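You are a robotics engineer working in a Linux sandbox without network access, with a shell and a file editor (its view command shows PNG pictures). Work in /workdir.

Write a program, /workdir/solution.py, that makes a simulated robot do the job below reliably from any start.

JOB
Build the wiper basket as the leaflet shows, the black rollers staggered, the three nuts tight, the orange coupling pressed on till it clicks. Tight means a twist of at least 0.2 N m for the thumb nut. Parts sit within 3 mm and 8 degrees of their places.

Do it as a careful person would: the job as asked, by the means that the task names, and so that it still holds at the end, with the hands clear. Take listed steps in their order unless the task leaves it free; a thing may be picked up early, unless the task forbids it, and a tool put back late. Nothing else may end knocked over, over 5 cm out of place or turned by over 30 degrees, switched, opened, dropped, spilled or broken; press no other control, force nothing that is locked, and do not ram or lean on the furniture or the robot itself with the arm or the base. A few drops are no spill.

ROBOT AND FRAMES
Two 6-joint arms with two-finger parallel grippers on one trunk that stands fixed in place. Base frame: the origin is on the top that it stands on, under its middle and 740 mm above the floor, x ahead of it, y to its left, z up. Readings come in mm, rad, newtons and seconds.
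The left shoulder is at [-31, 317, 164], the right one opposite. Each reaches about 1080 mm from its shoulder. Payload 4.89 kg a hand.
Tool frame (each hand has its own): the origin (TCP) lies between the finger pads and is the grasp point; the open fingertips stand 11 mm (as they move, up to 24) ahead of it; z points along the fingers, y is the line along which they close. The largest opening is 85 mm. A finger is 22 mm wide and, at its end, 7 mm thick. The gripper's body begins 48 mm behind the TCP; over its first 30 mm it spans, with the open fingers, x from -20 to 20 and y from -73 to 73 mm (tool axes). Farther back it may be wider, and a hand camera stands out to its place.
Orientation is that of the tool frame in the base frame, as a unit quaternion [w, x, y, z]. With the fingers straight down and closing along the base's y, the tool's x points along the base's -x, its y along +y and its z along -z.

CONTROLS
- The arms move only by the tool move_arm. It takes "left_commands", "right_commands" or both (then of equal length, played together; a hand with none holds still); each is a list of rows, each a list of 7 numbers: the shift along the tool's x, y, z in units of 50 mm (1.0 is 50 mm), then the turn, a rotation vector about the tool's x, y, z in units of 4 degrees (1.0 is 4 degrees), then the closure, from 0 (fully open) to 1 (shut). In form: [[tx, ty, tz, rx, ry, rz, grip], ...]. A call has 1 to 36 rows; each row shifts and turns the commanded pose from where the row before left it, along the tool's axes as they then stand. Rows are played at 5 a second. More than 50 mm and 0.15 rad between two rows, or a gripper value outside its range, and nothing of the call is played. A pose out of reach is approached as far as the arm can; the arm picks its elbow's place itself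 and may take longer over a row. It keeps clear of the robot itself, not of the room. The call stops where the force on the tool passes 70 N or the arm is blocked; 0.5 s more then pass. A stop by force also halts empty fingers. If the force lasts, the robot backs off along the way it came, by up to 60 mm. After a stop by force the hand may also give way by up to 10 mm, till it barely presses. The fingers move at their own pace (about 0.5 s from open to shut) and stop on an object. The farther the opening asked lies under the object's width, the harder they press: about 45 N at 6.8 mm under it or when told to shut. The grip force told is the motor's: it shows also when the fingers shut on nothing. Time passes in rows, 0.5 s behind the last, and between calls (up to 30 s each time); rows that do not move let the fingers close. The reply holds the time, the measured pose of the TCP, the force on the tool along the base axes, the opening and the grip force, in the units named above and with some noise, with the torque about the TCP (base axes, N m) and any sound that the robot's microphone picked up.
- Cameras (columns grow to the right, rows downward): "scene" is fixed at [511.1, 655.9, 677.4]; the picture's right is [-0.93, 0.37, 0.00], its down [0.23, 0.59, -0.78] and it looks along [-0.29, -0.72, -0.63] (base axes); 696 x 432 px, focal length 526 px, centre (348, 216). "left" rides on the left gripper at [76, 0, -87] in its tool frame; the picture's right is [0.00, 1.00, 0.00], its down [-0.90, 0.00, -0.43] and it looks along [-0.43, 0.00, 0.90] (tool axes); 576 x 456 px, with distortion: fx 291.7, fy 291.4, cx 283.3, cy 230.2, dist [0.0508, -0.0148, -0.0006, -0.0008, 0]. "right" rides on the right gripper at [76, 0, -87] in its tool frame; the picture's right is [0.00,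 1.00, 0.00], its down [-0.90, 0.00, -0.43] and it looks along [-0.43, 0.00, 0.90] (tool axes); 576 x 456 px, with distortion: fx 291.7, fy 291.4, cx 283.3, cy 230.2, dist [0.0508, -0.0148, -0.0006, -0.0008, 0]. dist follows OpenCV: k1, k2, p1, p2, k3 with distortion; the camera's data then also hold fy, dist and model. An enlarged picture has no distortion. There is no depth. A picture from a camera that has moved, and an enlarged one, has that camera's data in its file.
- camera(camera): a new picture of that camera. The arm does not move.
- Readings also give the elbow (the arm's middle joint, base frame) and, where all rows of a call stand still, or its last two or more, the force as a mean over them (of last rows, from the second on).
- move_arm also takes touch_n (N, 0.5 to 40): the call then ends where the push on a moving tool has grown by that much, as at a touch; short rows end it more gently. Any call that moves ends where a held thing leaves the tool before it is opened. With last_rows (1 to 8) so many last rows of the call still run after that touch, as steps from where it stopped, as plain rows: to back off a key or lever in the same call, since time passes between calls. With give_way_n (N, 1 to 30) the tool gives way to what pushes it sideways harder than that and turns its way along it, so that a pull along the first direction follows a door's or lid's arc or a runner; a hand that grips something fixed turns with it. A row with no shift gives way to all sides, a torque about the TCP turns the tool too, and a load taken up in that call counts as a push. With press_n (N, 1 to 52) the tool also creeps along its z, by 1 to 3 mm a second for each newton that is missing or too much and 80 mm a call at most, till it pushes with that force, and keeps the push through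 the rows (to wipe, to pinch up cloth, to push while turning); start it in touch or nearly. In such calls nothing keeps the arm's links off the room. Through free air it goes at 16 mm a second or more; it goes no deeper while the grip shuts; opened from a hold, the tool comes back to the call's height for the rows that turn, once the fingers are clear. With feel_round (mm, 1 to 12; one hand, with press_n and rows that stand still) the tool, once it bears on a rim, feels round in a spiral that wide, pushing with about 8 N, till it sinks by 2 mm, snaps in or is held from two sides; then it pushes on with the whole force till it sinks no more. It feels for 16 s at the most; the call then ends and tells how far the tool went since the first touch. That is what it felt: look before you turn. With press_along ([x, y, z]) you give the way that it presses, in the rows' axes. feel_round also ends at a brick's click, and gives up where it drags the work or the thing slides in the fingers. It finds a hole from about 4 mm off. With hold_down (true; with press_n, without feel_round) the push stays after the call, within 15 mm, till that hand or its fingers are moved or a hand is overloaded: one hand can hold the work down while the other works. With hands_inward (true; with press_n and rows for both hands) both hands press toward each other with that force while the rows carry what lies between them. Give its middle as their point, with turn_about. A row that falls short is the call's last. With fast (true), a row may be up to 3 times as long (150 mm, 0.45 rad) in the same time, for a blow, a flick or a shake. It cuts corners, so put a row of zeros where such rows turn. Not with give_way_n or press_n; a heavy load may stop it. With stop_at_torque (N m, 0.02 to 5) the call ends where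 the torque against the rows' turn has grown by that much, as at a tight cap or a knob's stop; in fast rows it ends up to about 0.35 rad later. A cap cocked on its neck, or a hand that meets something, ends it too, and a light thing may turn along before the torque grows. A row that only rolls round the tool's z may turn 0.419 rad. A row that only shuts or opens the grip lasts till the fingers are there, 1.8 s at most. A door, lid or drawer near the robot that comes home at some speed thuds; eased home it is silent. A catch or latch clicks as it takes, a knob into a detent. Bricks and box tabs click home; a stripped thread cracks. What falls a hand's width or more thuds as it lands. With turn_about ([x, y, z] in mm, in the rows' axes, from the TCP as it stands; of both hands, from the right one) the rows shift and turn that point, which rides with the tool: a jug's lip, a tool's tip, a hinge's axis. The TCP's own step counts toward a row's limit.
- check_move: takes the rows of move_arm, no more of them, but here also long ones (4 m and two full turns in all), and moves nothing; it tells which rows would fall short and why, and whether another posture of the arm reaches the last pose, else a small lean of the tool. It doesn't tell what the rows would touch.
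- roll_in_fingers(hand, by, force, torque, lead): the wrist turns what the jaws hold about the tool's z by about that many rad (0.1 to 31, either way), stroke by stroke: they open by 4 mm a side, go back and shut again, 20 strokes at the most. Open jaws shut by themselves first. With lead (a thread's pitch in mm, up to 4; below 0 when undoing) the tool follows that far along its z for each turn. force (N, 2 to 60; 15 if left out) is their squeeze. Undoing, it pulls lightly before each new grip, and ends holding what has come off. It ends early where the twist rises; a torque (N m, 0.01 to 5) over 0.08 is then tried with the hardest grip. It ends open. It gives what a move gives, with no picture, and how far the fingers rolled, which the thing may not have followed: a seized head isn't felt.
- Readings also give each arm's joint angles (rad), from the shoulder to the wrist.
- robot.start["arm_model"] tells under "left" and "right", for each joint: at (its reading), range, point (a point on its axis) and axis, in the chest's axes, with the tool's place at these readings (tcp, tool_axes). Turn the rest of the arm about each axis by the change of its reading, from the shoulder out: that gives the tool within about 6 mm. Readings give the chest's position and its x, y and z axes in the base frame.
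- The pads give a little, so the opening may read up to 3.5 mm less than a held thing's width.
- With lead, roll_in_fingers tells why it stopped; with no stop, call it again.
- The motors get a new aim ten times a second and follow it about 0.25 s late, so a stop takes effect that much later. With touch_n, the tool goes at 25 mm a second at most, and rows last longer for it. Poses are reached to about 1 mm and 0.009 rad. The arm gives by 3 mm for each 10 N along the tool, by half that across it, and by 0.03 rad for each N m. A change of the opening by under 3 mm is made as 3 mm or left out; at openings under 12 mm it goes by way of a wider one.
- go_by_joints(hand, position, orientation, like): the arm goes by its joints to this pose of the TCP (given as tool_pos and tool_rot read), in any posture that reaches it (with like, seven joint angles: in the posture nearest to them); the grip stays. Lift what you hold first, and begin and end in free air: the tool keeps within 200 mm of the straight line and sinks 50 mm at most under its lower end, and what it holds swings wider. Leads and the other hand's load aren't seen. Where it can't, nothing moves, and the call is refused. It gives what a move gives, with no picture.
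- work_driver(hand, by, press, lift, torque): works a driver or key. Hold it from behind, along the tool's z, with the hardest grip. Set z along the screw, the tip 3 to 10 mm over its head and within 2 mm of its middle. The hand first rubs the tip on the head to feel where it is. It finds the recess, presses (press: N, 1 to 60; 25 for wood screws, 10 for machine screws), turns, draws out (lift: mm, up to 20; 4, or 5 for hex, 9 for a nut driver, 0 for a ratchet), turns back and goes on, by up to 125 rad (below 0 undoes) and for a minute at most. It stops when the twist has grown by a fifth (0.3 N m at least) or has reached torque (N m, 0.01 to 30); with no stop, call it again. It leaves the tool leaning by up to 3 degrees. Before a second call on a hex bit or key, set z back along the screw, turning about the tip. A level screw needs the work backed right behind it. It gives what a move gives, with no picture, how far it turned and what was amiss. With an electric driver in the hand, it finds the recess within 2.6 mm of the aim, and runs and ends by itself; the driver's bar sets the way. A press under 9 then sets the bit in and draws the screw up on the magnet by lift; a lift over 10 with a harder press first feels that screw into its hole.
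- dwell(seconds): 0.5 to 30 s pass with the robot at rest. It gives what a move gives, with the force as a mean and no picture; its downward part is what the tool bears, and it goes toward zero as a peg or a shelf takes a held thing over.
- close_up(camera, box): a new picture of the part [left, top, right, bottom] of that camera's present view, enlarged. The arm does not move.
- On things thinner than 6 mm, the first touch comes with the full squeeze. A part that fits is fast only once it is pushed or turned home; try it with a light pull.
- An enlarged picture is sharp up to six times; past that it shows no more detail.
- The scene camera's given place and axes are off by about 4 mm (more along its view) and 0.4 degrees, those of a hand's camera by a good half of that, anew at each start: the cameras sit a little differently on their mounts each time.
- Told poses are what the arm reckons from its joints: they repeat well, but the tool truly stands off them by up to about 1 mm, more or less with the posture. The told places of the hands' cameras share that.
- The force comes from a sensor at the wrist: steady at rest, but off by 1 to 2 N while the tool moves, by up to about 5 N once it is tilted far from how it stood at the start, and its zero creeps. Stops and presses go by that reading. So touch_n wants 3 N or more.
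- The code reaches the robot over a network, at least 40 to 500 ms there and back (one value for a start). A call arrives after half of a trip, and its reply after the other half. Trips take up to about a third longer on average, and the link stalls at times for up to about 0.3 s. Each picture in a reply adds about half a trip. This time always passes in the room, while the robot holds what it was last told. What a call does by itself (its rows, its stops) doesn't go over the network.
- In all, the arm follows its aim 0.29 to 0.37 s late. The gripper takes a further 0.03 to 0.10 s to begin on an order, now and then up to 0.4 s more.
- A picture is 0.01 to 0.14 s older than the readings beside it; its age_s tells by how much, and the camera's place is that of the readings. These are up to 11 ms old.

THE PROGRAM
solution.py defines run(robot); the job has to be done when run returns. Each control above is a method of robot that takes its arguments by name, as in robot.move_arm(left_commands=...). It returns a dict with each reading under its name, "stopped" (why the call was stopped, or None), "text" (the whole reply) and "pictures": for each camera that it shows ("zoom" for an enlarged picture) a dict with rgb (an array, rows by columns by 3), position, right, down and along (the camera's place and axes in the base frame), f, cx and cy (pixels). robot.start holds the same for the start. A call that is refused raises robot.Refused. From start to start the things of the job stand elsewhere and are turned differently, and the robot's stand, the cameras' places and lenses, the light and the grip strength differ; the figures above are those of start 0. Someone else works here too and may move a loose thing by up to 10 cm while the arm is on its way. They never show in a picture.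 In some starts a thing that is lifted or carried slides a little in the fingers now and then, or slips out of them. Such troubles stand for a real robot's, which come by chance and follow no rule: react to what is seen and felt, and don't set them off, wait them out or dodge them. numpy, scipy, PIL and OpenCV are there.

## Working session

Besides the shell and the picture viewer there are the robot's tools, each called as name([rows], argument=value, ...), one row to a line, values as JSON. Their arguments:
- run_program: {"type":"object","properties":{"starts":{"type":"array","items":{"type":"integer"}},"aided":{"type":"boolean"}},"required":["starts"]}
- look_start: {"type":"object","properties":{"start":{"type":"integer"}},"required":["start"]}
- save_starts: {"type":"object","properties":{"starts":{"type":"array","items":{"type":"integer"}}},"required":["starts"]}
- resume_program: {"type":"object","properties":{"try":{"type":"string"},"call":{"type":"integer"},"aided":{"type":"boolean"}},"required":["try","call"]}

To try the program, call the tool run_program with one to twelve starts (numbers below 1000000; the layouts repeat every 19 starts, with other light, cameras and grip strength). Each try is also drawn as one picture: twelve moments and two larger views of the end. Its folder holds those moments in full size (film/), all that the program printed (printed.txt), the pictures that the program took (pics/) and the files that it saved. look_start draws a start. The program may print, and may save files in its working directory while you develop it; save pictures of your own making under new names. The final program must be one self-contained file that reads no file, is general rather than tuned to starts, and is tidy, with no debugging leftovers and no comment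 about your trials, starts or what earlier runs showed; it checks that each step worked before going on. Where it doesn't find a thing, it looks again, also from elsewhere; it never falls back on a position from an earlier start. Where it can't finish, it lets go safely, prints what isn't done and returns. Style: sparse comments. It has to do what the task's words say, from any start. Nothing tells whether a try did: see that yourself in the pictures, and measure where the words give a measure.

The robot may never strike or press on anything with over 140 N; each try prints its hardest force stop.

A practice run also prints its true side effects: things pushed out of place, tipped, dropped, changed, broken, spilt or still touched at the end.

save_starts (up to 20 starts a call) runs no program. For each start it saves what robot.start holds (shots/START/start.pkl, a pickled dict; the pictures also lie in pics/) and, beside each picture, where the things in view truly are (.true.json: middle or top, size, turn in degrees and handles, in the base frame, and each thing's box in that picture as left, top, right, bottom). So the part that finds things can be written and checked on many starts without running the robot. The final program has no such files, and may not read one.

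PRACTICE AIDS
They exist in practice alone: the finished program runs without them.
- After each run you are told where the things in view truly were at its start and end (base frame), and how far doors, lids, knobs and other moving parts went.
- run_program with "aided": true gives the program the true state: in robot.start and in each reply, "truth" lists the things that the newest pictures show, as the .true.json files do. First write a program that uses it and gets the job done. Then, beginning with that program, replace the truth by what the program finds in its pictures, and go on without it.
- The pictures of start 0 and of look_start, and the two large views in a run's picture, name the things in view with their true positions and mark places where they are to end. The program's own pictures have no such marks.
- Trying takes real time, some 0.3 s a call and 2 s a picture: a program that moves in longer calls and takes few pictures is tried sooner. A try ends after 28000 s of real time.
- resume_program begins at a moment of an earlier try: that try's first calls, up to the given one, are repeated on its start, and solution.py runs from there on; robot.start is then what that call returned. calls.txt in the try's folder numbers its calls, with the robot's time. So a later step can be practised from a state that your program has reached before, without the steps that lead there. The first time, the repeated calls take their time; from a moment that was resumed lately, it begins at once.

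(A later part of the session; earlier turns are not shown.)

run_program(starts=[39,40,41,42,43,44,45,46,47,48,49,38], aided=true)

```text
start 39: the program ran to its end; ended at 239 s after 107 calls; force stops 0; side effects: none; picture: runs/033_start39/film.png
truly, at the start (base frame, mm): wiper frame middle [148.0, 20.0, 73.0], turned -88.0 degrees; short roller middle [150.0, 293.0, 13.0], turned -88.0 degrees; long roller middle [257.0, 234.0, 23.0], turned -97.0 degrees; long roller middle [304.0, 104.0, 23.0], turned -74.0 degrees; long roller middle [246.0, 44.0, 23.0], turned -82.0 degrees; short roller middle [-18.0, 160.0, 13.0], turned -92.0 degrees; long roller middle [14.0, 229.0, 23.0], turned -117.0 degrees; long roller middle [165.0, 218.0, 23.0], turned -86.0 degrees; long roller middle [40.0, 96.0, 23.0], turned -110.0 degrees; short roller middle [125.0, 132.0, 13.0], turned -92.0 degrees; top plate middle [249.0, -147.0, 20.0], turned -75.0 degrees; thumb nut middle [24.0, -89.0, 8.0], turned -109.0 degrees; thumb nut middle [4.0, -159.0, 8.0], turned -70.0 degrees; thumb nut middle [-16.0, -210.0, 8.0], turned -116.0 degrees; drive coupling middle [125.0, -160.0, 16.0], turned -117.0 degrees; leaflet middle [473.0, -106.0, 133.0], turned -92.0 degrees
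truly, at the end (base frame, mm): wiper frame middle [148.0, 20.0, 73.0], turned -88.0 degrees; short roller middle [150.0, 293.0, 13.0], turned -88.0 degrees; long roller middle [257.0, 234.0, 23.0], turned -97.0 degrees; long roller middle [304.0, 104.0, 23.0], turned -74.0 degrees; long roller middle [246.0, 44.0, 23.0], turned -82.0 degrees; short roller middle [-18.0, 160.0, 13.0], turned -92.0 degrees; long roller middle [14.0, 229.0, 23.0], turned -117.0 degrees; long roller middle [165.0, 218.0, 23.0], turned -86.0 degrees; long roller middle [40.0, 96.0, 23.0], turned -110.0 degrees; short roller middle [125.0, 132.0, 13.0], turned -92.0 degrees; top plate middle [148.0, 20.0, 151.0], turned -88.0 degrees; thumb nut middle [24.0, -89.0, 8.0], turned -109.0 degrees; thumb nut middle [4.0, -159.0, 8.0], turned -70.0 degrees; thumb nut middle [-16.0, -210.0, 8.0], turned -116.0 degrees; drive coupling middle [148.0, 20.0, 174.0], turned -117.0 degrees; leaflet middle [473.0, -106.0, 133.0], turned -92.0 degrees

start 40: the program ran to its end; ended at 224 s after 97 calls; force stops 0; side effects: none; picture: runs/033_start40/film.png
truly, at the start (base frame, mm): wiper frame middle [208.0, 20.0, 73.0], turned -108.0 degrees; short roller middle [108.0, 277.0, 13.0], turned -71.0 degrees; long roller middle [314.0, 300.0, 23.0], turned -93.0 degrees; long roller middle [295.0, 171.0, 23.0], turned -68.0 degrees; long roller middle [216.0, 171.0, 23.0], turned -79.0 degrees; short roller middle [39.0, 268.0, 13.0], turned -110.0 degrees; long roller middle [15.0, 161.0, 23.0], turned -102.0 degrees; long roller middle [152.0, 179.0, 23.0], turned -104.0 degrees; short roller middle [96.0, 53.0, 13.0], turned -85.0 degrees; top plate middle [212.0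, -176.0, 20.0], turned -86.0 degrees; thumb nut middle [100.0, -44.0, 8.0], turned -106.0 degrees; thumb nut middle [125.0, -174.0, 8.0], turned -80.0 degrees; drive coupling middle [237.0, -309.0, 16.0], turned -114.0 degrees; leaflet middle [452.0, 27.0, 133.0], turned -90.0 degrees
truly, at the end (base frame, mm): wiper frame middle [208.0, 20.0, 73.0], turned -108.0 degrees; short roller middle [108.0, 277.0, 13.0], turned -71.0 degrees; long roller middle [314.0, 300.0, 23.0], turned -93.0 degrees; long roller middle [295.0, 171.0, 23.0], turned -68.0 degrees; long roller middle [216.0, 171.0, 23.0], turned -79.0 degrees; short roller middle [39.0, 268.0, 13.0], turned -110.0 degrees; long roller middle [204.0, 328.0, 23.0], turned -72.0 degrees; long roller middle [15.0, 161.0, 23.0], turned -102.0 degrees; long roller middle [152.0, 179.0, 23.0], turned -104.0 degrees; short roller middle [96.0, 53.0, 13.0], turned -85.0 degrees; top plate middle [208.0, 20.0, 151.0], turned -108.0 degrees; thumb nut middle [100.0, -44.0, 8.0], turned -106.0 degrees; thumb nut middle [125.0, -174.0, 8.0], turned -80.0 degrees; thumb nut middle [66.0, -288.0, 8.0], turned -125.0 degrees; drive coupling middle [208.0, 20.0, 174.0], turned -115.0 degrees

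start 41: the program ran to its end; ended at 307 s after 108 calls; force stops 0; side effects: none; picture: runs/033_start41/film.png
truly, at the start (base frame, mm): wiper frame middle [132.0, 94.0, 73.0], turned 119.0 degrees; short roller middle [155.0, -198.0, 13.0], turned 113.0 degrees; long roller middle [-19.0, -221.0, 23.0], turned 77.0 degrees; long roller middle [60.0, -159.0, 23.0], turned 119.0 degrees; long roller middle [106.0, -54.0, 23.0], turned 109.0 degrees; short roller middle [221.0, -167.0, 13.0], turned 73.0 degrees; long roller middle [106.0, -234.0, 23.0], turned 100.0 degrees; long roller middle [132.0, -114.0, 23.0], turned 87.0 degrees; long roller middle [273.0, 59.0, 23.0], turned 61.0 degrees; short roller middle [263.0, -56.0, 13.0], turned 100.0 degrees; top plate middle [82.0, 257.0, 20.0], turned 76.0 degrees; thumb nut middle [274.0, 150.0, 8.0], turned 99.0 degrees; thumb nut middle [249.0, 240.0, 8.0], turned 59.0 degrees; thumb nut middle [303.0, 286.0, 8.0], turned 124.0 degrees
truly, at the end (base frame, mm): wiper frame middle [132.0, 94.0, 73.0], turned 119.0 degrees; short roller middle [155.0, -198.0, 13.0], turned 113.0 degrees; long roller middle [-19.0, -221.0, 23.0], turned 77.0 degrees; long roller middle [60.0, -159.0, 23.0], turned 119.0 degrees; long roller middle [106.0, -54.0, 23.0], turned 109.0 degrees; short roller middle [221.0, -167.0, 13.0], turned 73.0 degrees; long roller middle [106.0, -234.0, 23.0], turned 100.0 degrees; long roller middle [132.0, -114.0, 23.0], turned 87.0 degrees; long roller middle [273.0, 59.0, 23.0], turned 61.0 degrees; short roller middle [263.0, -56.0, 13.0], turned 100.0 degrees; top plate middle [132.0, 94.0, 151.0], turned 119.0 degrees; thumb nut middle [274.0, 150.0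, 8.0], turned 99.0 degrees; thumb nut middle [249.0, 240.0, 8.0], turned 59.0 degrees; thumb nut middle [303.0, 286.0, 8.0], turned 124.0 degrees; drive coupling middle [132.0, 94.0, 174.0], turned 102.0 degrees

start 42: the program ran to its end; ended at 548 s after 189 calls; force stops 0; side effects: none; picture: runs/033_start42/film.png
truly, at the start (base frame, mm): wiper frame middle [139.0, 19.0, 73.0], turned 69.0 degrees; short roller middle [272.0, -251.0, 13.0], turned 56.0 degrees; long roller middle [54.0, -194.0, 23.0], turned 84.0 degrees; long roller middle [131.0, -234.0, 23.0], turned 82.0 degrees; long roller middle [106.0, -161.0, 23.0], turned 63.0 degrees; short roller middle [301.0, -170.0, 13.0], turned 79.0 degrees; long roller middle [175.0, -299.0, 23.0], turned 103.0 degrees; long roller middle [97.0, -86.0, 23.0], turned 122.0 degrees; long roller middle [169.0, -153.0, 23.0], turned 125.0 degrees; short roller middle [327.0, -89.0, 13.0], turned 76.0 degrees; top plate middle [80.0, 205.0, 20.0], turned 62.0 degrees; thumb nut middle [304.0, 117.0, 8.0], turned 83.0 degrees; thumb nut middle [325.0, 220.0, 8.0], turned 53.0 degrees; thumb nut middle [220.0, 245.0, 8.0], turned 83.0 degrees; drive coupling middle [160.0, 338.0, 16.0], turned 121.0 degrees
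truly, at the end (base frame, mm): wiper frame middle [139.0, 19.0, 73.0], turned 69.0 degrees; short roller middle [272.0, -251.0, 13.0], turned 56.0 degrees; long roller middle [54.0, -194.0, 23.0], turned 84.0 degrees; long roller middle [131.0, -234.0, 23.0], turned 82.0 degrees; long roller middle [106.0, -161.0, 23.0], turned 63.0 degrees; short roller middle [301.0, -170.0, 13.0], turned 79.0 degrees; long roller middle [175.0, -299.0, 23.0], turned 103.0 degrees; long roller middle [97.0, -86.0, 23.0], turned 122.0 degrees; long roller middle [169.0, -153.0, 23.0], turned 125.0 degrees; short roller middle [327.0, -89.0, 13.0], turned 76.0 degrees; top plate middle [138.0, 19.0, 151.0], turned 69.0 degrees; thumb nut middle [304.0, 117.0, 8.0], turned 83.0 degrees; thumb nut middle [325.0, 220.0, 8.0], turned 53.0 degrees; thumb nut middle [220.0, 245.0, 8.0], turned 83.0 degrees

start 43: the program ran to its end; ended at 226 s after 102 calls; force stops 0; side effects: none; picture: runs/033_start43/film.png
truly, at the start (base frame, mm): wiper frame middle [198.0, 41.0, 73.0], turned -91.0 degrees; short roller middle [2.0, 288.0, 13.0], turned -127.0 degrees; long roller middle [270.0, 261.0, 23.0], turned -64.0 degrees; long roller middle [181.0, 289.0, 23.0], turned -108.0 degrees; long roller middle [214.0, 158.0, 23.0], turned -117.0 degrees; short roller middle [93.0, 219.0, 13.0], turned -62.0 degrees; long roller middle [248.0, 326.0, 23.0], turned -115.0 degrees; long roller middle [14.0, 115.0, 23.0], turned -56.0 degrees; long roller middle [186.0, 223.0, 23.0], turned -111.0 degrees; short roller middle [73.0, 125.0, 13.0], turned -104.0 degrees; top plate middle [238.0, -103.0, 20.0], turned -115.0 degrees; thumb nut middle [13.0,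 -80.0, 8.0], turned -86.0 degrees; thumb nut middle [174.0, -209.0, 8.0], turned -74.0 degrees; thumb nut middle [74.0, -169.0, 8.0], turned -81.0 degrees; drive coupling middle [239.0, -271.0, 16.0], turned -55.0 degrees; leaflet middle [481.0, 37.0, 133.0], turned -80.0 degrees
truly, at the end (base frame, mm): wiper frame middle [198.0, 41.0, 73.0], turned -91.0 degrees; short roller middle [2.0, 288.0, 13.0], turned -127.0 degrees; long roller middle [270.0, 261.0, 23.0], turned -64.0 degrees; long roller middle [181.0, 289.0, 23.0], turned -108.0 degrees; long roller middle [214.0, 158.0, 23.0], turned -117.0 degrees; short roller middle [93.0, 219.0, 13.0], turned -62.0 degrees; long roller middle [248.0, 326.0, 23.0], turned -115.0 degrees; long roller middle [14.0, 115.0, 23.0], turned -56.0 degrees; long roller middle [186.0, 223.0, 23.0], turned -111.0 degrees; short roller middle [73.0, 125.0, 13.0], turned -104.0 degrees; top plate middle [198.0, 42.0, 151.0], turned -91.0 degrees; thumb nut middle [13.0, -80.0, 8.0], turned -86.0 degrees; thumb nut middle [174.0, -209.0, 8.0], turned -74.0 degrees; thumb nut middle [74.0, -169.0, 8.0], turned -81.0 degrees; drive coupling middle [198.0, 42.0, 174.0], turned -55.0 degrees

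start 44: the program ran to its end; ended at 218 s after 88 calls; force stops 0; side effects: none; picture: runs/033_start44/film.png
truly, at the start (base frame, mm): wiper frame middle [217.0, -1.0, 73.0], turned -93.0 degrees; short roller middle [-12.0, 124.0, 13.0], turned -89.0 degrees; long roller middle [261.0, 193.0, 23.0], turned -125.0 degrees; long roller middle [98.0, 73.0, 23.0], turned -61.0 degrees; long roller middle [189.0, 87.0, 23.0], turned -90.0 degrees; short roller middle [161.0, 170.0, 13.0], turned -64.0 degrees; long roller middle [139.0, 219.0, 23.0], turned -95.0 degrees; long roller middle [226.0, 132.0, 23.0], turned -92.0 degrees; short roller middle [112.0, 155.0, 13.0], turned -76.0 degrees; top plate middle [231.0, -156.0, 20.0], turned -103.0 degrees; thumb nut middle [100.0, -43.0, 8.0], turned -61.0 degrees; thumb nut middle [76.0, -257.0, 8.0], turned -66.0 degrees; thumb nut middle [10.0, -194.0, 8.0], turned -128.0 degrees; drive coupling middle [182.0, -267.0, 16.0], turned -85.0 degrees; leaflet middle [436.0, -70.0, 133.0], turned -91.0 degrees
truly, at the end (base frame, mm): wiper frame middle [217.0, -1.0, 73.0], turned -93.0 degrees; short roller middle [-12.0, 124.0, 13.0], turned -89.0 degrees; long roller middle [261.0, 193.0, 23.0], turned -125.0 degrees; long roller middle [98.0, 73.0, 23.0], turned -61.0 degrees; long roller middle [189.0, 87.0, 23.0], turned -90.0 degrees; short roller middle [161.0, 170.0, 13.0], turned -64.0 degrees; long roller middle [268.0, 294.0, 23.0], turned -83.0 degrees; long roller middle [139.0, 219.0, 23.0], turned -95.0 degrees; long roller middle [226.0, 132.0, 23.0], turned -92.0 degrees; short roller middle [112.0, 155.0, 13.0], turned -76.0 degrees; top plate middle [217.0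, -1.0, 151.0], turned -93.0 degrees; thumb nut middle [100.0, -43.0, 8.0], turned -61.0 degrees; thumb nut middle [76.0, -257.0, 8.0], turned -66.0 degrees; thumb nut middle [10.0, -194.0, 8.0], turned -128.0 degrees; drive coupling middle [217.0, -1.0, 174.0], turned -86.0 degrees

start 45: the program ran to its end; ended at 258 s after 107 calls; force stops 0; side effects: none; picture: runs/033_start45/film.png
truly, at the start (base frame, mm): wiper frame middle [131.0, -16.0, 73.0], turned -54.0 degrees; short roller middle [-12.0, 228.0, 13.0], turned -67.0 degrees; long roller middle [217.0, 239.0, 23.0], turned -120.0 degrees; long roller middle [331.0, 87.0, 23.0], turned -60.0 degrees; long roller middle [199.0, 146.0, 23.0], turned -104.0 degrees; short roller middle [78.0, 167.0, 13.0], turned -106.0 degrees; long roller middle [219.0, 285.0, 23.0], turned -89.0 degrees; long roller middle [221.0, 94.0, 23.0], turned -123.0 degrees; long roller middle [139.0, 120.0, 23.0], turned -119.0 degrees; short roller middle [142.0, 205.0, 13.0], turned -89.0 degrees; top plate middle [304.0, -170.0, 20.0], turned -114.0 degrees; thumb nut middle [166.0, -222.0, 8.0], turned -113.0 degrees; thumb nut middle [49.0, -248.0, 8.0], turned -70.0 degrees; thumb nut middle [137.0, -331.0, 8.0], turned -109.0 degrees; drive coupling middle [239.0, -270.0, 16.0], turned -125.0 degrees; leaflet middle [496.0, -36.0, 133.0], turned -87.0 degrees
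truly, at the end (base frame, mm): wiper frame middle [131.0, -16.0, 73.0], turned -54.0 degrees; short roller middle [-12.0, 228.0, 13.0], turned -67.0 degrees; long roller middle [217.0, 239.0, 23.0], turned -120.0 degrees; long roller middle [331.0, 87.0, 23.0], turned -60.0 degrees; long roller middle [199.0, 146.0, 23.0], turned -104.0 degrees; short roller middle [78.0, 167.0, 13.0], turned -106.0 degrees; long roller middle [219.0, 285.0, 23.0], turned -89.0 degrees; long roller middle [221.0, 94.0, 23.0], turned -123.0 degrees; long roller middle [139.0, 120.0, 23.0], turned -119.0 degrees; short roller middle [142.0, 205.0, 13.0], turned -89.0 degrees; top plate middle [132.0, -16.0, 151.0], turned -54.0 degrees; thumb nut middle [166.0, -222.0, 8.0], turned -113.0 degrees; thumb nut middle [49.0, -248.0, 8.0], turned -70.0 degrees; thumb nut middle [137.0, -331.0, 8.0], turned -109.0 degrees; drive coupling middle [132.0, -16.0, 174.0], turned -124.0 degrees

start 46: the program ran to its end; ended at 245 s after 96 calls; force stops 0; side effects: none; picture: runs/033_start46/film.png
truly, at the start (base frame, mm): wiper frame middle [208.0, 19.0, 73.0], turned -85.0 degrees; long roller middle [262.0, 189.0, 23.0], turned -105.0 degrees; long roller middle [88.0, 122.0, 23.0], turned -55.0 degrees; long roller middle [138.0, 103.0, 23.0], turned -75.0 degrees; short roller middle [197.0, 109.0, 13.0], turned -103.0 degrees; long roller middle [211.0, 262.0, 23.0], turned -55.0 degrees; long roller middle [131.0, 281.0, 23.0], turned -56.0 degrees; long roller middle [67.0, 59.0, 23.0], turned -71.0 degrees; short roller middle [187.0, 197.0, 13.0], turned -68.0 degrees; top plate middle [227.0, -147.0, 20.0], turned -54.0 degrees; thumb nut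 middle [75.0, -125.0, 8.0], turned -78.0 degrees; thumb nut middle [39.0, -212.0, 8.0], turned -79.0 degrees; thumb nut middle [116.0, -211.0, 8.0], turned -55.0 degrees; drive coupling middle [143.0, -281.0, 16.0], turned -113.0 degrees; leaflet middle [459.0, -95.0, 133.0], turned -78.0 degrees
truly, at the end (base frame, mm): wiper frame middle [208.0, 19.0, 73.0], turned -85.0 degrees; short roller middle [172.0, 334.0, 13.0], turned -88.0 degrees; long roller middle [262.0, 189.0, 23.0], turned -105.0 degrees; long roller middle [88.0, 122.0, 23.0], turned -55.0 degrees; long roller middle [138.0, 103.0, 23.0], turned -75.0 degrees; short roller middle [197.0, 109.0, 13.0], turned -103.0 degrees; long roller middle [211.0, 262.0, 23.0], turned -55.0 degrees; long roller middle [131.0, 281.0, 23.0], turned -56.0 degrees; long roller middle [67.0, 59.0, 23.0], turned -71.0 degrees; short roller middle [187.0, 197.0, 13.0], turned -68.0 degrees; top plate middle [209.0, 19.0, 151.0], turned -85.0 degrees; thumb nut middle [75.0, -125.0, 8.0], turned -78.0 degrees; thumb nut middle [39.0, -212.0, 8.0], turned -79.0 degrees; thumb nut middle [116.0, -211.0, 8.0], turned -55.0 degrees; drive coupling middle [209.0, 19.0, 174.0], turned -113.0 degrees

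start 47: the program ran to its end; ended at 219 s after 91 calls; force stops 0; side effects: none; picture: runs/033_start47/film.png
truly, at the start (base frame, mm): wiper frame middle [151.0, 7.0, 73.0], turned -85.0 degrees; long roller middle [270.0, 242.0, 23.0], turned -83.0 degrees; long roller middle [310.0, 133.0, 23.0], turned -90.0 degrees; long roller middle [252.0, 135.0, 23.0], turned -73.0 degrees; short roller middle [102.0, 231.0, 13.0], turned -127.0 degrees; long roller middle [105.0, 287.0, 23.0], turned -104.0 degrees; long roller middle [71.0, 125.0, 23.0], turned -108.0 degrees; long roller middle [238.0, 82.0, 23.0], turned -80.0 degrees; short roller middle [181.0, 137.0, 13.0], turned -97.0 degrees; top plate middle [279.0, -28.0, 20.0], turned -94.0 degrees; thumb nut middle [123.0, -129.0, 8.0], turned -106.0 degrees; thumb nut middle [45.0, -146.0, 8.0], turned -52.0 degrees; thumb nut middle [-4.0, -242.0, 8.0], turned -88.0 degrees; drive coupling middle [270.0, -139.0, 16.0], turned -52.0 degrees; leaflet middle [482.0, 49.0, 133.0], turned -84.0 degrees
truly, at the end (base frame, mm): wiper frame middle [151.0, 7.0, 73.0], turned -85.0 degrees; long roller middle [270.0, 242.0, 23.0], turned -83.0 degrees; long roller middle [310.0, 133.0, 23.0], turned -90.0 degrees; long roller middle [252.0, 135.0, 23.0], turned -73.0 degrees; short roller middle [102.0, 231.0, 13.0], turned -127.0 degrees; long roller middle [105.0, 287.0, 23.0], turned -104.0 degrees; long roller middle [71.0, 125.0, 23.0], turned -108.0 degrees; long roller middle [238.0, 82.0, 23.0], turned -80.0 degrees; short roller middle [181.0, 137.0, 13.0], turned -97.0 degrees; top plate middle [150.0, 7.0, 151.0], turned -85.0 degrees; thumb nut middle [123.0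, -129.0, 8.0], turned -106.0 degrees; thumb nut middle [45.0, -146.0, 8.0], turned -52.0 degrees; thumb nut middle [-4.0, -242.0, 8.0], turned -88.0 degrees; drive coupling middle [150.0, 7.0, 174.0], turned -48.0 degrees

start 48: the program ran to its end; ended at 106 s after 27 calls; force stops 0; side effects: none; picture: runs/033_start48/film.png
truly, at the start (base frame, mm): wiper frame middle [164.0, -7.0, 73.0], turned 70.0 degrees; short roller middle [209.0, -293.0, 13.0], turned 79.0 degrees; long roller middle [64.0, -158.0, 23.0], turned 68.0 degrees; long roller middle [113.0, -181.0, 23.0], turned 75.0 degrees; long roller middle [124.0, -125.0, 23.0], turned 108.0 degrees; short roller middle [219.0, -211.0, 13.0], turned 98.0 degrees; long roller middle [340.0, -152.0, 23.0], turned 112.0 degrees; long roller middle [336.0, -88.0, 23.0], turned 79.0 degrees; long roller middle [287.0, 16.0, 23.0], turned 66.0 degrees; short roller middle [289.0, -162.0, 13.0], turned 74.0 degrees; top plate middle [83.0, 182.0, 20.0], turned 57.0 degrees; thumb nut middle [262.0, 103.0, 8.0], turned 93.0 degrees; thumb nut middle [342.0, 206.0, 8.0], turned 104.0 degrees; thumb nut middle [230.0, 225.0, 8.0], turned 54.0 degrees; drive coupling middle [218.0, 361.0, 16.0], turned 81.0 degrees
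truly, at the end (base frame, mm): wiper frame middle [164.0, -7.0, 73.0], turned 70.0 degrees; short roller middle [209.0, -293.0, 13.0], turned 79.0 degrees; long roller middle [64.0, -158.0, 23.0], turned 68.0 degrees; long roller middle [113.0, -181.0, 23.0], turned 75.0 degrees; long roller middle [124.0, -125.0, 23.0], turned 108.0 degrees; short roller middle [219.0, -211.0, 13.0], turned 98.0 degrees; long roller middle [340.0, -152.0, 23.0], turned 112.0 degrees; long roller middle [336.0, -88.0, 23.0], turned 79.0 degrees; long roller middle [287.0, 16.0, 23.0], turned 66.0 degrees; short roller middle [289.0, -162.0, 13.0], turned 74.0 degrees; top plate middle [83.0, 182.0, 20.0], turned 57.0 degrees; thumb nut middle [262.0, 103.0, 8.0], turned 93.0 degrees; thumb nut middle [342.0, 206.0, 8.0], turned 104.0 degrees; thumb nut middle [230.0, 225.0, 8.0], turned 54.0 degrees; drive coupling middle [218.0, 361.0, 16.0], turned 81.0 degrees; leaflet middle [-160.0, 21.0, 133.0], turned 89.0 degrees

start 49: the program ran to its end; ended at 544 s after 196 calls; force stops 0; side effects: none; picture: runs/033_start49/film.png
truly, at the start (base frame, mm): wiper frame middle [112.0, 10.0, 73.0], turned 91.0 degrees; long roller middle [-30.0, -287.0, 23.0], turned 74.0 degrees; long roller middle [86.0, -113.0, 23.0], turned 114.0 degrees; long roller middle [1.0, -171.0, 23.0], turned 109.0 degrees; short roller middle [256.0, -214.0, 13.0], turned 88.0 degrees; long roller middle [94.0, -228.0, 23.0], turned 87.0 degrees; long roller middle [292.0, -128.0, 23.0], turned 78.0 degrees; long roller middle [91.0, -166.0, 23.0], turned 54.0 degrees; short roller middle [207.0, -41.0, 13.0], turned 118.0 degrees; top plate middle [59.0, 141.0, 20.0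], turned 75.0 degrees; thumb nut middle [155.0, 124.0, 8.0], turned 72.0 degrees; thumb nut middle [248.0, 190.0, 8.0], turned 94.0 degrees; thumb nut middle [203.0, 303.0, 8.0], turned 106.0 degrees
truly, at the end (base frame, mm): wiper frame middle [112.0, 10.0, 73.0], turned 91.0 degrees; short roller middle [163.0, -340.0, 13.0], turned 58.0 degrees; long roller middle [86.0, -113.0, 23.0], turned 114.0 degrees; long roller middle [1.0, -171.0, 23.0], turned 109.0 degrees; short roller middle [256.0, -214.0, 13.0], turned 88.0 degrees; long roller middle [94.0, -228.0, 23.0], turned 87.0 degrees; long roller middle [292.0, -128.0, 23.0], turned 78.0 degrees; long roller middle [91.0, -166.0, 23.0], turned 54.0 degrees; short roller middle [207.0, -41.0, 13.0], turned 118.0 degrees; top plate middle [112.0, 9.0, 150.0], turned 91.0 degrees; thumb nut middle [155.0, 124.0, 8.0], turned 72.0 degrees; thumb nut middle [248.0, 190.0, 8.0], turned 94.0 degrees; thumb nut middle [203.0, 303.0, 8.0], turned 106.0 degrees; drive coupling middle [174.0, 93.0, 12.0], turned 21.0 degrees; leaflet middle [-209.0, 16.0, 133.0], turned 91.0 degrees

start 38: the program ran to its end; ended at 237 s after 94 calls; force stops 0; side effects: none; picture: runs/033_start38/film.png
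truly, at the start (base frame, mm): wiper frame middle [124.0, -42.0, 73.0], turned 66.0 degrees; short roller middle [247.0, -352.0, 13.0], turned 102.0 degrees; long roller middle [66.0, -291.0, 23.0], turned 90.0 degrees; long roller middle [0.0, -158.0, 23.0], turned 65.0 degrees; long roller middle [78.0, -181.0, 23.0], turned 58.0 degrees; short roller middle [146.0, -293.0, 13.0], turned 119.0 degrees; long roller middle [289.0, -188.0, 23.0], turned 75.0 degrees; long roller middle [192.0, -273.0, 23.0], turned 101.0 degrees; long roller middle [278.0, -56.0, 23.0], turned 101.0 degrees; short roller middle [149.0, -161.0, 13.0], turned 125.0 degrees; top plate middle [5.0, 124.0, 20.0], turned 102.0 degrees; thumb nut middle [243.0, 123.0, 8.0], turned 105.0 degrees; thumb nut middle [297.0, 81.0, 8.0], turned 75.0 degrees; thumb nut middle [283.0, 272.0, 8.0], turned 92.0 degrees; drive coupling middle [177.0, 255.0, 16.0], turned 76.0 degrees
truly, at the end (base frame, mm): wiper frame middle [124.0, -43.0, 73.0], turned 66.0 degrees; short roller middle [247.0, -352.0, 13.0], turned 102.0 degrees; long roller middle [66.0, -291.0, 23.0], turned 90.0 degrees; long roller middle [0.0, -158.0, 23.0], turned 65.0 degrees; long roller middle [78.0, -181.0, 23.0], turned 58.0 degrees; short roller middle [146.0, -293.0, 13.0], turned 119.0 degrees; long roller middle [289.0, -188.0, 23.0], turned 75.0 degrees; long roller middle [192.0, -273.0, 23.0], turned 101.0 degrees; long roller middle [278.0, -56.0, 23.0], turned 101.0 degrees; short roller middle [149.0, -161.0, 13.0], turned 125.0 degrees; top plate middle [124.0, -43.0, 151.0], turned 66.0 degrees; thumb nut middle [243.0, 123.0, 8.0], turned 105.0 degrees; thumb nut middle [297.0, 81.0, 8.0], turned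 75.0 degrees; thumb nut middle [283.0, 272.0, 8.0], turned 92.0 degrees; drive coupling middle [124.0, -43.0, 174.0], turned 71.0 degrees
```

```bash
cd /workdir; for s in 39 45 40 43; do echo "#### $s"; awk '/variant/{f=1} f' runs/033_start$s/log.txt | cut -c1-120 | sed 's/, /,/g' | head -42; done; for s in 38 41 44 47; do echo "#### $s"; awk '/variant/{f=1} f' runs/033_start$s/log.txt | cut -c1-120 | sed 's/, /,/g' | head -7; done; echo; cat runs/033_start48/log.txt | cut -c1-200
```

```text
#### 39
171 variant 0 [0.0 0.0 0.0] [148.1 21.1 171.3] [170.1 -11.8]
175  entry [-0.3 -0.2 -0.2] [-0.4 0.0 0.0] T[148.0,20.0,192.0] 1 [176.0,207.0]
176  step 12.00 [0.2 0.4 12.0] [0.1 0.4 0.0] T[148.0,20.0,188.0] 1 [172.0,204.0]
178  step 11.00 [0.3 0.4 11.1] [0.2 0.4 -0.2] T[148.0,20.0,187.0] 1 [171.0,203.0]
179  step 10.00 [0.2 0.5 10.1] [0.2 0.2 -0.2] T[148.0,20.0,186.0] 1 [170.0,202.0]
180  step 9.00 [0.3 0.2 9.0] [0.1 0.2 -0.1] T[148.0,20.0,185.0] 1 [169.0,201.0]
182  step 8.00 [0.4 0.4 8.4] [0.9 -0.2 1.4] T[148.0,20.0,184.0] 1 [169.0,200.0]
183  step 7.00 [0.1 0.1 7.9] [1.3 1.2 2.3] T[148.0,20.0,184.0] 1 [168.0,200.0]
184  step 6.00 [0.2 0.2 7.3] [0.1 0.4 4.3] T[148.0,20.0,183.0] 1 [167.0,199.0]
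186  step 5.00 [0.2 0.2 7.0] [-0.1 0.2 5.3] T[148.0,20.0,183.0] 1 [167.0,199.0]
187  step 4.00 [0.3 0.4 6.4] [-0.2 -0.3 7.2] T[148.0,20.0,182.0] 1 [166.0,198.0]
189  step 3.00 [0.3 -0.0 4.5] [-0.1 -0.1 5.9] T[148.0,20.0,180.0] 1 [165.0,196.0]
190  step 2.00 [0.3 -0.0 4.3] [-0.2 -0.2 6.2] T[148.0,20.0,180.0] 1 [164.0,196.0]
191  step 1.00 [0.2 0.3 3.8] [-0.5 -0.7 8.4] T[148.0,20.0,180.0] 1 [164.0,196.0]
193  step -0.00 [0.2 0.3 3.3] [-0.8 -1.2 10.8] T[148.0,20.0,179.0] 1 [164.0,195.0]
194  step -1.00 [0.1 0.1 3.1] [-1.0 -1.4 11.8] T[148.0,20.0,179.0] 1 [163.0,195.0]
196  step -2.00 [0.2 0.1 2.7] [-1.4 -1.8 13.9] T[148.0,20.0,179.0] 1 [163.0,195.0]
197  step -3.00 [0.4 0.1 2.4] [-0.0 -0.4 16.1] T[148.0,20.0,178.0] 1 [163.0,194.0]
198  step -4.00 [0.4 0.1 2.1] [-1.9 -2.5 18.9] T[148.0,20.0,178.0] 1 [162.0,194.0]
200  step -5.00 [0.3 -0.0 2.0] [-0.5 -1.0 19.4] T[148.0,20.0,178.0] 1 [162.0,193.0]
201    ! ['heard: snap']
201  step -6.00 [0.1 0.2 -1.9] [-1.3 -1.2 12.9] T[148.0,20.0,174.0] 1 [158.0,190.0]
203  open [-0.0 0.2 -2.0] T[148.0,20.0,174.0] 0 [158.0,190.0]
205  up T[148.0,20.0,174.0] 0 [158.0,190.0]
205 === ck 3 call 88/88 coupling pressed home
207  basket 0.67 [0.0 0.0 0.3] -0.31 [-0.1 0.0] #16
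215  touch [-0.2 0.7 -1.4] [-0.7 -0.4 3.0]
217  push [-0.3 0.7 -1.5] [-1.3 -1.5 7.8]
218  push [-0.4 0.8 -1.5] [-1.7 -2.6 12.9]
220  push [-0.4 0.9 -1.6] [-2.2 -3.8 17.9]
221  push [-0.4 0.9 -1.6] [-2.8 -4.9 22.9]
223  push [-0.3 1.0 -1.6] [-3.3 -6.0 27.8]
225  push [-0.2 0.9 -1.7] [-5.6 -5.2 32.5]
226  push [-0.2 1.1 -1.7] [-4.5 -8.0 37.6]
228  push [-0.1 1.0 -1.7] [-6.7 -7.3 42.3]
233  basket 0.83 [-0.3 0.1 -0.2] -0.08 [-0.3 0.1] #17
233  seated 0.77
239 END
#### 45
183 variant 0 [-0.6 1.4 0.0] [132.0 -16.4 171.4] [-119.9 -11.8]
187  entry [0.2 -0.5 -0.7] [-0.3 -0.7 0.1] T[132.0,-17.0,191.0] 1 [175.0,207.0]
189  step 12.00 [0.3 -0.5 11.3] [0.3 0.3 -0.1] T[132.0,-17.0,187.0] 1 [171.0,203.0]
190  step 11.00 [0.1 -0.6 10.1] [0.1 0.4 -0.2] T[132.0,-17.0,186.0] 1 [170.0,202.0]
192  step 10.00 [0.4 -0.4 9.3] [0.0 0.5 0.2] T[132.0,-17.0,185.0] 1 [169.0,201.0]
193  step 9.00 [0.2 -0.1 8.9] [-0.3 1.4 1.6] T[132.0,-17.0,185.0] 2 [169.0,201.0]
195  step 8.00 [-0.1 -0.5 8.8] [-0.9 2.6 2.9] T[132.0,-17.0,185.0] 3 [168.0,201.0]
196  step 7.00 [-0.3 -0.2 7.7] [-0.8 1.3 3.0] T[132.0,-17.0,184.0] 3 [167.0,200.0]
198  step 6.00 [-0.2 -0.2 7.2] [-0.6 0.7 4.6] T[132.0,-17.0,183.0] 3 [167.0,199.0]
200  step 5.00 [-0.2 -0.4 7.0] [-0.3 3.0 5.2] T[132.0,-17.0,183.0] 3 [166.0,199.0]
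201  step 4.00 [-0.4 -0.2 6.3] [-0.8 0.6 7.0] T[132.0,-17.0,182.0] 3 [166.0,199.0]
203  step 3.00 [-0.4 -0.2 4.1] [-0.6 2.8 5.6] T[132.0,-17.0,180.0] 3 [164.0,197.0]
204  step 2.00 [-0.4 -0.2 3.8] [-0.7 2.7 6.6] T[132.0,-17.0,180.0] 3 [164.0,196.0]
206  step 1.00 [-0.4 -0.2 3.7] [-0.8 2.5 7.4] T[132.0,-17.0,180.0] 3 [164.0,196.0]
207  step -0.00 [-0.5 -0.4 3.5] [-1.1 2.0 9.4] T[132.0,-17.0,180.0] 3 [163.0,196.0]
209  step -1.00 [-0.5 -0.3 3.1] [-1.4 1.4 11.9] T[132.0,-17.0,179.0] 3 [163.0,195.0]
210  step -2.00 [-0.4 -0.5 2.7] [-1.7 0.8 14.3] T[132.0,-17.0,179.0] 3 [162.0,195.0]
212  step -3.00 [-0.4 -0.5 2.5] [-1.9 0.5 15.5] T[132.0,-17.0,178.0] 3 [162.0,195.0]
214  step -4.00 [-0.5 -0.1 2.1] [-2.1 0.1 17.7] T[132.0,-17.0,178.0] 3 [162.0,194.0]
215    ! ['heard: snap']
215  step -5.00 [-0.4 -0.0 -1.9] [-1.4 1.7 12.8] T[132.0,-17.0,174.0] 2 [158.0,190.0]
217  open [-0.4 0.1 -1.9] T[132.0,-17.0,174.0] 2 [158.0,190.0]
219  up T[132.0,-17.0,174.0] 2 [158.0,190.0]
219 === ck 3 call 87/87 coupling pressed home
221  basket 0.64 [0.3 -0.7 0.3] 0.17 [0.2 -0.2] #16
230  touch [-0.4 0.3 -2.1] [0.0 -0.3 2.7]
232  push [-0.5 0.7 -2.2] [-0.6 -0.2 7.3]
233  push [-0.6 0.6 -2.4] [-0.7 0.5 11.9]
235  push [-0.5 1.0 -2.4] [-1.5 -2.5 15.3]
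237  push [-0.5 0.9 -2.4] [-1.4 -1.3 20.0]
239  push [-0.5 0.9 -2.4] [-2.0 -2.3 25.1]
240  push [-0.5 0.9 -2.4] [-2.4 -3.3 30.1]
242  push [-0.5 1.0 -2.5] [-2.9 -4.3 35.2]
244  push [-0.5 1.0 -2.5] [-3.4 -5.4 40.3]
246  push [-0.4 1.1 -2.5] [-4.0 -6.5 45.4]
251  basket 0.82 [-0.1 0.0 -0.3] -0.05 [0.0 -0.3] #17
251  seated 0.83
258 END
#### 40
169 variant 1 [-0.0 0.0 0.0] [208.7 20.9 171.1] [-160.1 -12.0]
172  entry [0.1 -0.1 0.0] [0.2 -0.2 0.1] T[208.0,20.0,192.0] 1 [176.0,208.0]
174  step 12.00 [0.0 -0.4 12.3] [0.3 -0.1 -0.1] T[208.0,19.0,188.0] 1 [172.0,204.0]
175  step 11.00 [0.1 -0.7 11.1] [0.1 0.1 0.0] T[208.0,19.0,187.0] 1 [171.0,203.0]
176  step 10.00 [0.1 -0.6 10.3] [0.0 0.0 0.2] T[208.0,19.0,186.0] 1 [170.0,202.0]
178  step 9.00 [0.2 -0.5 9.0] [0.1 0.0 0.3] T[208.0,19.0,185.0] 1 [169.0,201.0]
179  step 8.00 [0.4 -0.2 8.5] [0.4 0.9 1.7] T[208.0,20.0,184.0] 1 [169.0,200.0]
180  step 7.00 [0.3 0.0 8.0] [0.0 0.4 2.5] T[208.0,20.0,184.0] 1 [168.0,200.0]
182  step 6.00 [0.4 -0.1 7.4] [-0.7 -0.3 4.3] T[208.0,20.0,183.0] 1 [168.0,199.0]
183  step 5.00 [0.4 -0.1 7.0] [-0.9 -0.6 5.3] T[208.0,20.0,183.0] 1 [167.0,199.0]
185  step 4.00 [0.4 -0.1 6.2] [-1.3 -1.3 7.1] T[208.0,20.0,182.0] 1 [167.0,198.0]
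186  step 3.00 [0.4 -0.2 6.0] [-1.2 0.9 7.9] T[208.0,20.0,182.0] 1 [166.0,198.0]
187  step 2.00 [0.4 -0.3 4.3] [-1.1 -1.1 6.4] T[208.0,20.0,180.0] 1 [164.0,196.0]
189  step 1.00 [0.4 -0.4 4.1] [-0.7 1.1 7.6] T[208.0,20.0,180.0] 1 [164.0,196.0]
190  step -0.00 [0.5 -0.2 3.6] [-1.5 -1.4 10.1] T[208.0,20.0,179.0] 1 [164.0,195.0]
192  step -1.00 [0.5 -0.3 3.5] [-1.2 0.7 10.8] T[208.0,20.0,179.0] 1 [164.0,195.0]
193  step -2.00 [0.4 -0.2 3.1] [0.4 -2.6 13.1] T[208.0,20.0,179.0] 1 [163.0,195.0]
195  open [0.4 -0.2 3.1] T[208.0,20.0,179.0] 1 [163.0,195.0]
197  up T[208.0,20.0,179.0] 1 [163.0,195.0]
197 === ck 3 call 82/82 coupling pressed home
198  basket 0.78 [-0.5 -0.5 0.4] -0.33 [-0.2 -0.1] #16
206    ! touch
206  touch [0.7 0.8 3.6] [0.6 0.5 1.1]
208  push [0.7 0.8 3.6] [-0.3 -0.7 5.4]
209  push [0.9 0.9 3.5] [-0.4 -1.2 10.2]
211  push [0.9 0.6 3.2] [-0.5 -0.2 14.4]
212  push [0.8 0.5 2.8] [-1.1 -0.8 17.1]
214    ! ['heard: snap']
214  push [0.8 0.6 -1.4] [-1.2 -1.5 13.4]
217  basket 0.89 [-0.0 0.0 -0.2] -0.03 [-0.2 -0.2] #17
217  seated 0.88
224 END
#### 43
168 variant 1 [0.8 -0.6 0.0] [196.8 42.1 171.5] [-160.0 -11.7]
171  entry [-0.2 -0.5 0.5] [0.2 0.0 -0.1] T[196.0,41.0,192.0] 1 [177.0,208.0]
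172  step 12.00 [-0.4 -0.9 12.4] [0.2 -0.1 0.1] T[196.0,41.0,188.0] 1 [173.0,204.0]
174  step 11.00 [-0.3 -0.7 11.2] [0.0 -0.1 0.2] T[196.0,41.0,187.0] 1 [172.0,203.0]
175  step 10.00 [-0.5 -0.6 10.2] [-0.1 -0.0 0.1] T[196.0,41.0,186.0] 1 [170.0,202.0]
176  step 9.00 [-0.2 -0.7 9.3] [0.1 -0.1 0.2] T[196.0,41.0,185.0] 1 [169.0,201.0]
178  step 8.00 [0.1 -0.8 8.2] [1.3 -0.4 2.0] T[197.0,41.0,184.0] 4 [168.0,201.0]
179  step 7.00 [0.2 -0.8 7.8] [0.5 -0.4 2.3] T[197.0,41.0,184.0] 4 [168.0,200.0]
180  step 6.00 [0.6 -0.7 7.6] [-0.2 -0.8 4.2] T[197.0,41.0,183.0] 4 [167.0,200.0]
182  step 5.00 [0.6 -0.7 7.2] [-0.5 -1.0 5.1] T[197.0,41.0,183.0] 4 [167.0,199.0]
183  step 4.00 [0.3 -0.7 6.5] [-0.7 -1.5 7.0] T[197.0,41.0,182.0] 4 [166.0,199.0]
184  step 3.00 [0.3 -0.7 6.1] [-0.9 -1.7 7.8] T[197.0,41.0,182.0] 4 [166.0,198.0]
186  step 2.00 [0.4 -0.5 4.3] [-1.0 -1.7 6.7] T[197.0,41.0,180.0] 4 [164.0,197.0]
187  step 1.00 [0.3 -0.4 4.1] [0.3 -4.0 8.5] T[197.0,41.0,180.0] 4 [164.0,196.0]
188  step -0.00 [0.3 -0.9 3.6] [0.7 -0.8 9.3] T[197.0,41.0,180.0] 4 [163.0,196.0]
190  step -1.00 [0.3 -0.7 3.1] [-0.3 -4.9 13.0] T[197.0,41.0,179.0] 4 [163.0,195.0]
191  open [0.4 -0.7 3.1] T[197.0,42.0,179.0] 1 [164.0,195.0]
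193  up T[197.0,42.0,179.0] 1 [164.0,195.0]
193 === ck 3 call 81/81 coupling pressed home
195  basket 0.71 [-0.8 -0.4 0.1] -1.10 [-0.3 0.1] #16
206    ! touch
206  touch [1.0 -0.0 3.7] [0.1 -0.2 -0.1]
208  push [1.1 0.1 3.6] [0.1 -0.8 4.5]
209  push [1.0 0.2 3.5] [0.1 -1.0 9.1]
211  push [1.1 0.7 2.9] [-0.4 -1.3 13.1]
212  push [0.9 0.6 2.4] [0.2 -1.2 15.5]
214  push [0.8 0.8 1.8] [0.5 -1.4 18.6]
215    ! ['heard: snap']
215  push [1.0 0.2 -1.9] [1.4 -1.7 15.5]
220  basket 0.81 [-0.1 0.1 -0.2] 0.02 [-0.3 0.1] #17
220  seated 0.88
226 END
#### 38
182 variant 2 [0.0 -0.0 0.0] [125.5 -42.4 171.7] [140.2 -12.1]
189  entry [-0.2 -0.9 -0.3] [-0.1 0.1 -0.9] T[123.0,-43.0,192.0] 1 [176.0,208.0]
196    ! touch
196    ! ['heard: snap']
197  down [0.2 -0.5 -2.7] [0.4 -0.9 -0.3] T[124.0,-43.0,174.0] 0 [159.0,190.0]
198  open [0.2 -0.5 -2.7] T[124.0,-43.0,174.0] 0 [159.0,190.0]
200  up T[124.0,-43.0,174.0] 0 [159.0,190.0]
#### 41
252 variant 2 [-0.0 0.0 0.0] [132.1 92.8 171.3] [39.8 -30.5]
255  entry [-0.1 0.1 0.1] [-1.8 -0.2 1.7] T[132.0,94.0,192.0] 1 [176.0,207.0]
262    ! ['heard: snap']
262  down [0.1 -0.5 -5.6] [-3.6 4.8 22.2] T[132.0,94.0,174.0] 0 [158.0,189.0]
264  open [0.1 -0.5 -5.6] T[132.0,94.0,174.0] 0 [159.0,190.0]
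267  up T[132.0,94.0,174.0] 0 [159.0,190.0]
267 === ck 5 call 89/89 coupling pressed home
#### 44
168 variant 2 [0.8 0.6 0.0] [216.4 -0.6 171.3] [-160.1 -21.8]
170  entry [0.0 -0.1 0.2] [-0.3 -0.5 0.5] T[216.0,-2.0,192.0] 0 [177.0,208.0]
177    ! ['heard: snap']
177  down [1.2 0.8 -4.1] [-3.8 -2.9 23.8] T[217.0,-1.0,174.0] 0 [158.0,190.0]
180  open [1.2 0.8 -4.2] T[217.0,-1.0,174.0] 0 [159.0,190.0]
183  up T[217.0,-1.0,174.0] 0 [159.0,190.0]
183 === ck 3 call 68/68 coupling pressed home
#### 47
168 variant 2 [-0.2 -1.5 0.0] [149.6 6.9 171.1] [-149.9 0.1]
171  entry [-0.3 0.0 -0.2] [0.1 -0.3 0.1] T[149.0,7.0,192.0] 1 [177.0,208.0]
177    ! touch
177    ! ['heard: snap']
178  down [0.1 -0.3 -2.3] [2.7 -1.5 0.8] T[150.0,7.0,174.0] 1 [158.0,190.0]
180  open [0.3 -0.4 -2.5] T[150.0,7.0,174.0] 1 [158.0,190.0]
182  up T[150.0,7.0,174.0] 1 [158.0,190.0]

0 === ck 0 call 0/0 LOCATE
85 cal 0.87 #1
91 cal 0.93 #2
95 cal 0.95 #3
100 cal 0.89 #4
100 mount left 4 [-1.2 1.6 -5.9] 0.12
100 TROUBLE top plate on the rods the left hand has no clear way
100 === ck 1 call 26/25 LOCATE
106 TROUBLE top plate on the rods the left hand has no clear way
106 === ck 2 call 27/27 LOCATE
106 TROUBLE top plate on the rods the left hand has no clear way
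106 === ck 3 call 27/27 LOCATE
106 TROUBLE top plate on the rods the left hand has no clear way
106 === ck 4 call 27/27 LOCATE
106 TROUBLE top plate on the rods the left hand has no clear way
106 === ck 5 call 27/27 LOCATE
106 TROUBLE top plate on the rods the left hand has no clear way
106 === ck 6 call 27/27 LOCATE
106 TROUBLE top plate on the rods the left hand has no clear way
106 === ck 7 call 27/27 LOCATE
106 TROUBLE top plate on the rods the left hand has no clear way
106 END
```

```bash
cd /workdir; for s in 42 49; do echo "#### $s"; awk '/hover.*coupling/{f=1} f' runs/033_start$s/log.txt | cut -c1-120 | sed 's/, /,/g' | head -42; done
```

```text
#### 42
275 hover left coupling [160.5 339.7] [-50.0 30.0] 14.99
275  seen 0.74 [0.5 -1.6 0.0] [0.0 0.0 1.0] #15
283  gap 24.80 [0.3 0.6 -0.5]
296 ready [0.1 30.3] 10.30
296  held 0.77 1 [-2.3 -0.6 3.7] [1.6 -0.0 -0.9] #16
296  basket 0.80 [1.7 0.4 -0.3] -0.22 [0.3 0.0] #17
296 variant 0 [-0.4 -0.9 0.0] [141.2 20.7 171.3] [0.1 30.3]
300  entry [0.2 0.4 0.3] [0.4 0.5 -0.2] T[143.0,20.0,193.0] 2 [177.0,209.0]
301  step 12.00 [-0.1 0.2 12.0] [-0.1 -0.0 -0.1] T[143.0,20.0,189.0] 2 [173.0,205.0]
303  step 11.00 [-0.0 0.3 11.2] [-0.2 -0.1 -0.1] T[143.0,20.0,188.0] 2 [172.0,204.0]
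304  step 10.00 [0.1 0.4 10.1] [0.0 -0.2 -0.1] T[143.0,20.0,187.0] 2 [171.0,203.0]
305  step 9.00 [-0.0 0.5 9.4] [-0.3 0.0 1.0] T[143.0,20.0,186.0] 2 [170.0,202.0]
307  step 8.00 [-0.0 0.4 9.4] [-0.6 0.3 3.4] T[143.0,20.0,186.0] 2 [170.0,202.0]
308  step 7.00 [0.1 0.4 9.3] [-1.1 0.8 6.5] T[143.0,20.0,186.0] 1 [170.0,202.0]
310  step 6.00 [0.2 0.4 9.2] [-1.7 1.4 9.8] T[143.0,19.0,186.0] 1 [170.0,202.0]
311  step 5.00 [0.9 0.3 8.9] [-1.9 2.0 12.3] T[144.0,20.0,186.0] 1 [170.0,202.0]
312  step 4.00 [1.7 0.2 8.2] [-0.8 2.1 14.0] T[145.0,19.0,185.0] 5 [169.0,202.0]
314  step 3.00 [1.9 0.2 7.9] [0.3 1.2 14.8] T[146.0,19.0,185.0] 7 [168.0,202.0]
315  step 2.00 [2.6 0.3 6.9] [2.1 1.5 15.5] T[147.0,20.0,184.0] 12 [166.0,202.0]
317  step 1.00 [2.9 -0.0 6.4] [4.1 3.4 16.5] T[147.0,19.0,184.0] 15 [165.0,202.0]
318  step -0.00 [3.4 0.3 5.4] [4.6 3.7 16.0] T[148.0,19.0,183.0] 19 [164.0,202.0]
320  step -1.00 [3.1 0.1 4.5] [5.8 2.7 15.5] T[149.0,19.0,182.0] 24 [162.0,202.0]
321  step -2.00 [3.2 0.1 3.0] [4.3 3.5 14.0] T[149.0,19.0,180.0] 31 [160.0,201.0]
322  step -3.00 [3.1 0.1 2.1] [5.6 3.9 15.5] T[149.0,19.0,180.0] 34 [159.0,200.0]
324  step -4.00 [3.5 -0.0 1.4] [5.6 4.0 15.9] T[150.0,19.0,179.0] 37 [159.0,199.0]
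325  step -5.00 [3.5 0.1 0.7] [5.5 4.0 16.0] T[150.0,19.0,178.0] 42 [158.0,198.0]
326  step -6.00 [3.6 0.1 0.2] [5.0 4.6 18.9] T[151.0,19.0,178.0] 44 [157.0,198.0]
328  step -7.00 [3.6 0.1 0.2] [4.4 4.7 20.2] T[151.0,19.0,178.0] 44 [157.0,198.0]
329  step -8.00 [3.7 0.1 0.2] [3.8 5.2 23.3] T[151.0,19.0,178.0] 44 [157.0,198.0]
331  step -9.00 [3.7 0.1 0.2] [3.3 5.7 26.3] T[151.0,19.0,178.0] 44 [157.0,198.0]
332  step -10.00 [4.1 -0.1 -0.1] [2.8 6.2 29.2] T[151.0,19.0,178.0] 44 [157.0,198.0]
334  step -11.00 [4.2 -0.2 -0.3] [2.3 6.7 32.2] T[151.0,19.0,178.0] 45 [157.0,198.0]
336    ! ['heard: thud']
336  open [4.2 -0.2 -0.3] T[127.0,16.0,18.0] 78 [1.0,35.0]
339  up T[127.0,17.0,16.0] 69 [-4.0,37.0]
339 === ck 5 call 118/118 coupling pressed home
341  basket 0.66 [-1.6 -0.4 0.6] 0.29 [-0.1 -0.2] #18
350  touch [0.2 -0.0 -3.2] [-0.2 0.3 0.3]
351  push [0.4 -0.0 -5.4] [-0.3 0.7 0.2]
353  push [0.3 -0.0 -7.3] [-0.3 0.6 0.3]
355  push [0.3 -0.0 -9.6] [-0.1 0.7 0.2]
356  push [0.1 -0.0 -11.7] [-0.1 0.7 0.4]
#### 49
180 hover left coupling [52.0 285.6] [-110.0 30.0] 14.99
180  seen 0.77 [-1.6 0.4 0.0] [0.0 0.0 1.0] #13
190  gap 24.80 [-1.7 -1.1 1.8]
204 ready [-9.8 30.3] 9.89
204  held 0.79 1 [-3.2 0.6 4.5] [1.5 -0.0 -0.8] #14
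204  basket 0.82 [1.3 -0.3 0.4] 0.05 [0.2 -0.1] #15
204 variant 1 [0.0 0.0 0.0] [113.1 8.3 171.5] [-9.8 30.3]
208  entry [-0.2 0.3 -0.3] [-1.7 1.1 0.5] T[116.0,9.0,193.0] 2 [177.0,209.0]
210  step 12.00 [-0.1 0.2 11.7] [-0.1 0.0 0.8] T[116.0,9.0,189.0] 2 [173.0,205.0]
212  step 11.00 [-0.2 0.6 10.4] [-0.1 -0.1 0.8] T[116.0,9.0,188.0] 2 [172.0,204.0]
214  step 10.00 [-0.1 0.3 9.5] [0.2 -0.2 0.8] T[116.0,9.0,187.0] 2 [171.0,203.0]
215  step 9.00 [-0.2 0.1 8.8] [0.1 0.2 2.1] T[116.0,9.0,186.0] 1 [170.0,202.0]
217  step 8.00 [-0.2 0.1 8.8] [-0.1 0.4 4.2] T[116.0,9.0,186.0] 1 [170.0,202.0]
219  step 7.00 [-0.1 0.1 8.7] [-0.6 0.9 7.3] T[116.0,9.0,186.0] 1 [170.0,202.0]
220  step 6.00 [0.2 0.1 8.5] [-0.5 1.4 9.8] T[117.0,9.0,186.0] 0 [170.0,202.0]
222  step 5.00 [0.9 0.4 8.0] [0.5 1.9 11.5] T[118.0,9.0,186.0] 5 [169.0,202.0]
224    ! ['heard: thud']
224  open [1.0 0.4 7.9] T[178.0,82.0,14.0] 93 [-1.0,29.0]
226  up T[174.0,93.0,12.0] 96 [-6.0,30.0]
226 === ck 3 call 77/77 coupling pressed home
228  basket 0.71 [-1.0 0.4 0.1] -0.11 [0.1 0.0] #16
239  touch [-0.2 -0.0 -2.9] [0.1 0.1 1.4]
241  push [-0.2 0.1 -5.1] [0.5 -0.2 1.0]
243  push [-0.3 0.3 -7.1] [0.3 -0.3 0.9]
245  push [-0.3 -0.1 -9.2] [-0.0 -0.2 0.6]
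247  push [-0.2 0.1 -11.3] [-0.0 -0.5 1.1]
249  push [-0.2 0.2 -13.0] [0.4 0.1 0.5]
250  push [-0.4 0.1 -15.4] [0.6 -0.2 0.1]
252  push [-0.5 -0.1 -17.6] [0.2 -0.6 0.3]
254  push [-0.5 -0.1 -19.4] [0.6 0.1 1.1]
256  push [-0.3 0.3 -20.3] [0.1 1.1 3.4]
260  basket 0.68 [-0.1 -0.1 0.0] -0.00 [0.0 0.0] #17
260  seated 0.09
260 TROUBLE coupling pressed home the part is not to be seen down on its seat
260 === ck 4 call 95/94 LOCATE
269  basket 0.75 [-0.1 -0.3 -0.1] -0.10 [0.4 0.2] #18
311 things long 85,-114 0.89; long 90,-167 0.88; nut 205,303 0.87; long -1,-174 0.87; long -32,-290 0.86; nut 248,190 0.
311 === ck 5 call 110/110 coupling pressed home
324  basket 0.67 [0.2 0.2 -0.3] 0.07 [-0.3 -0.3] #19
338  touch [0.1 0.3 -3.4] [0.6 0.3 0.6]
340  push [-0.0 0.2 -5.6] [0.8 -0.4 0.9]
342  push [-0.0 0.3 -7.3] [0.9 -0.5 0.8]
```

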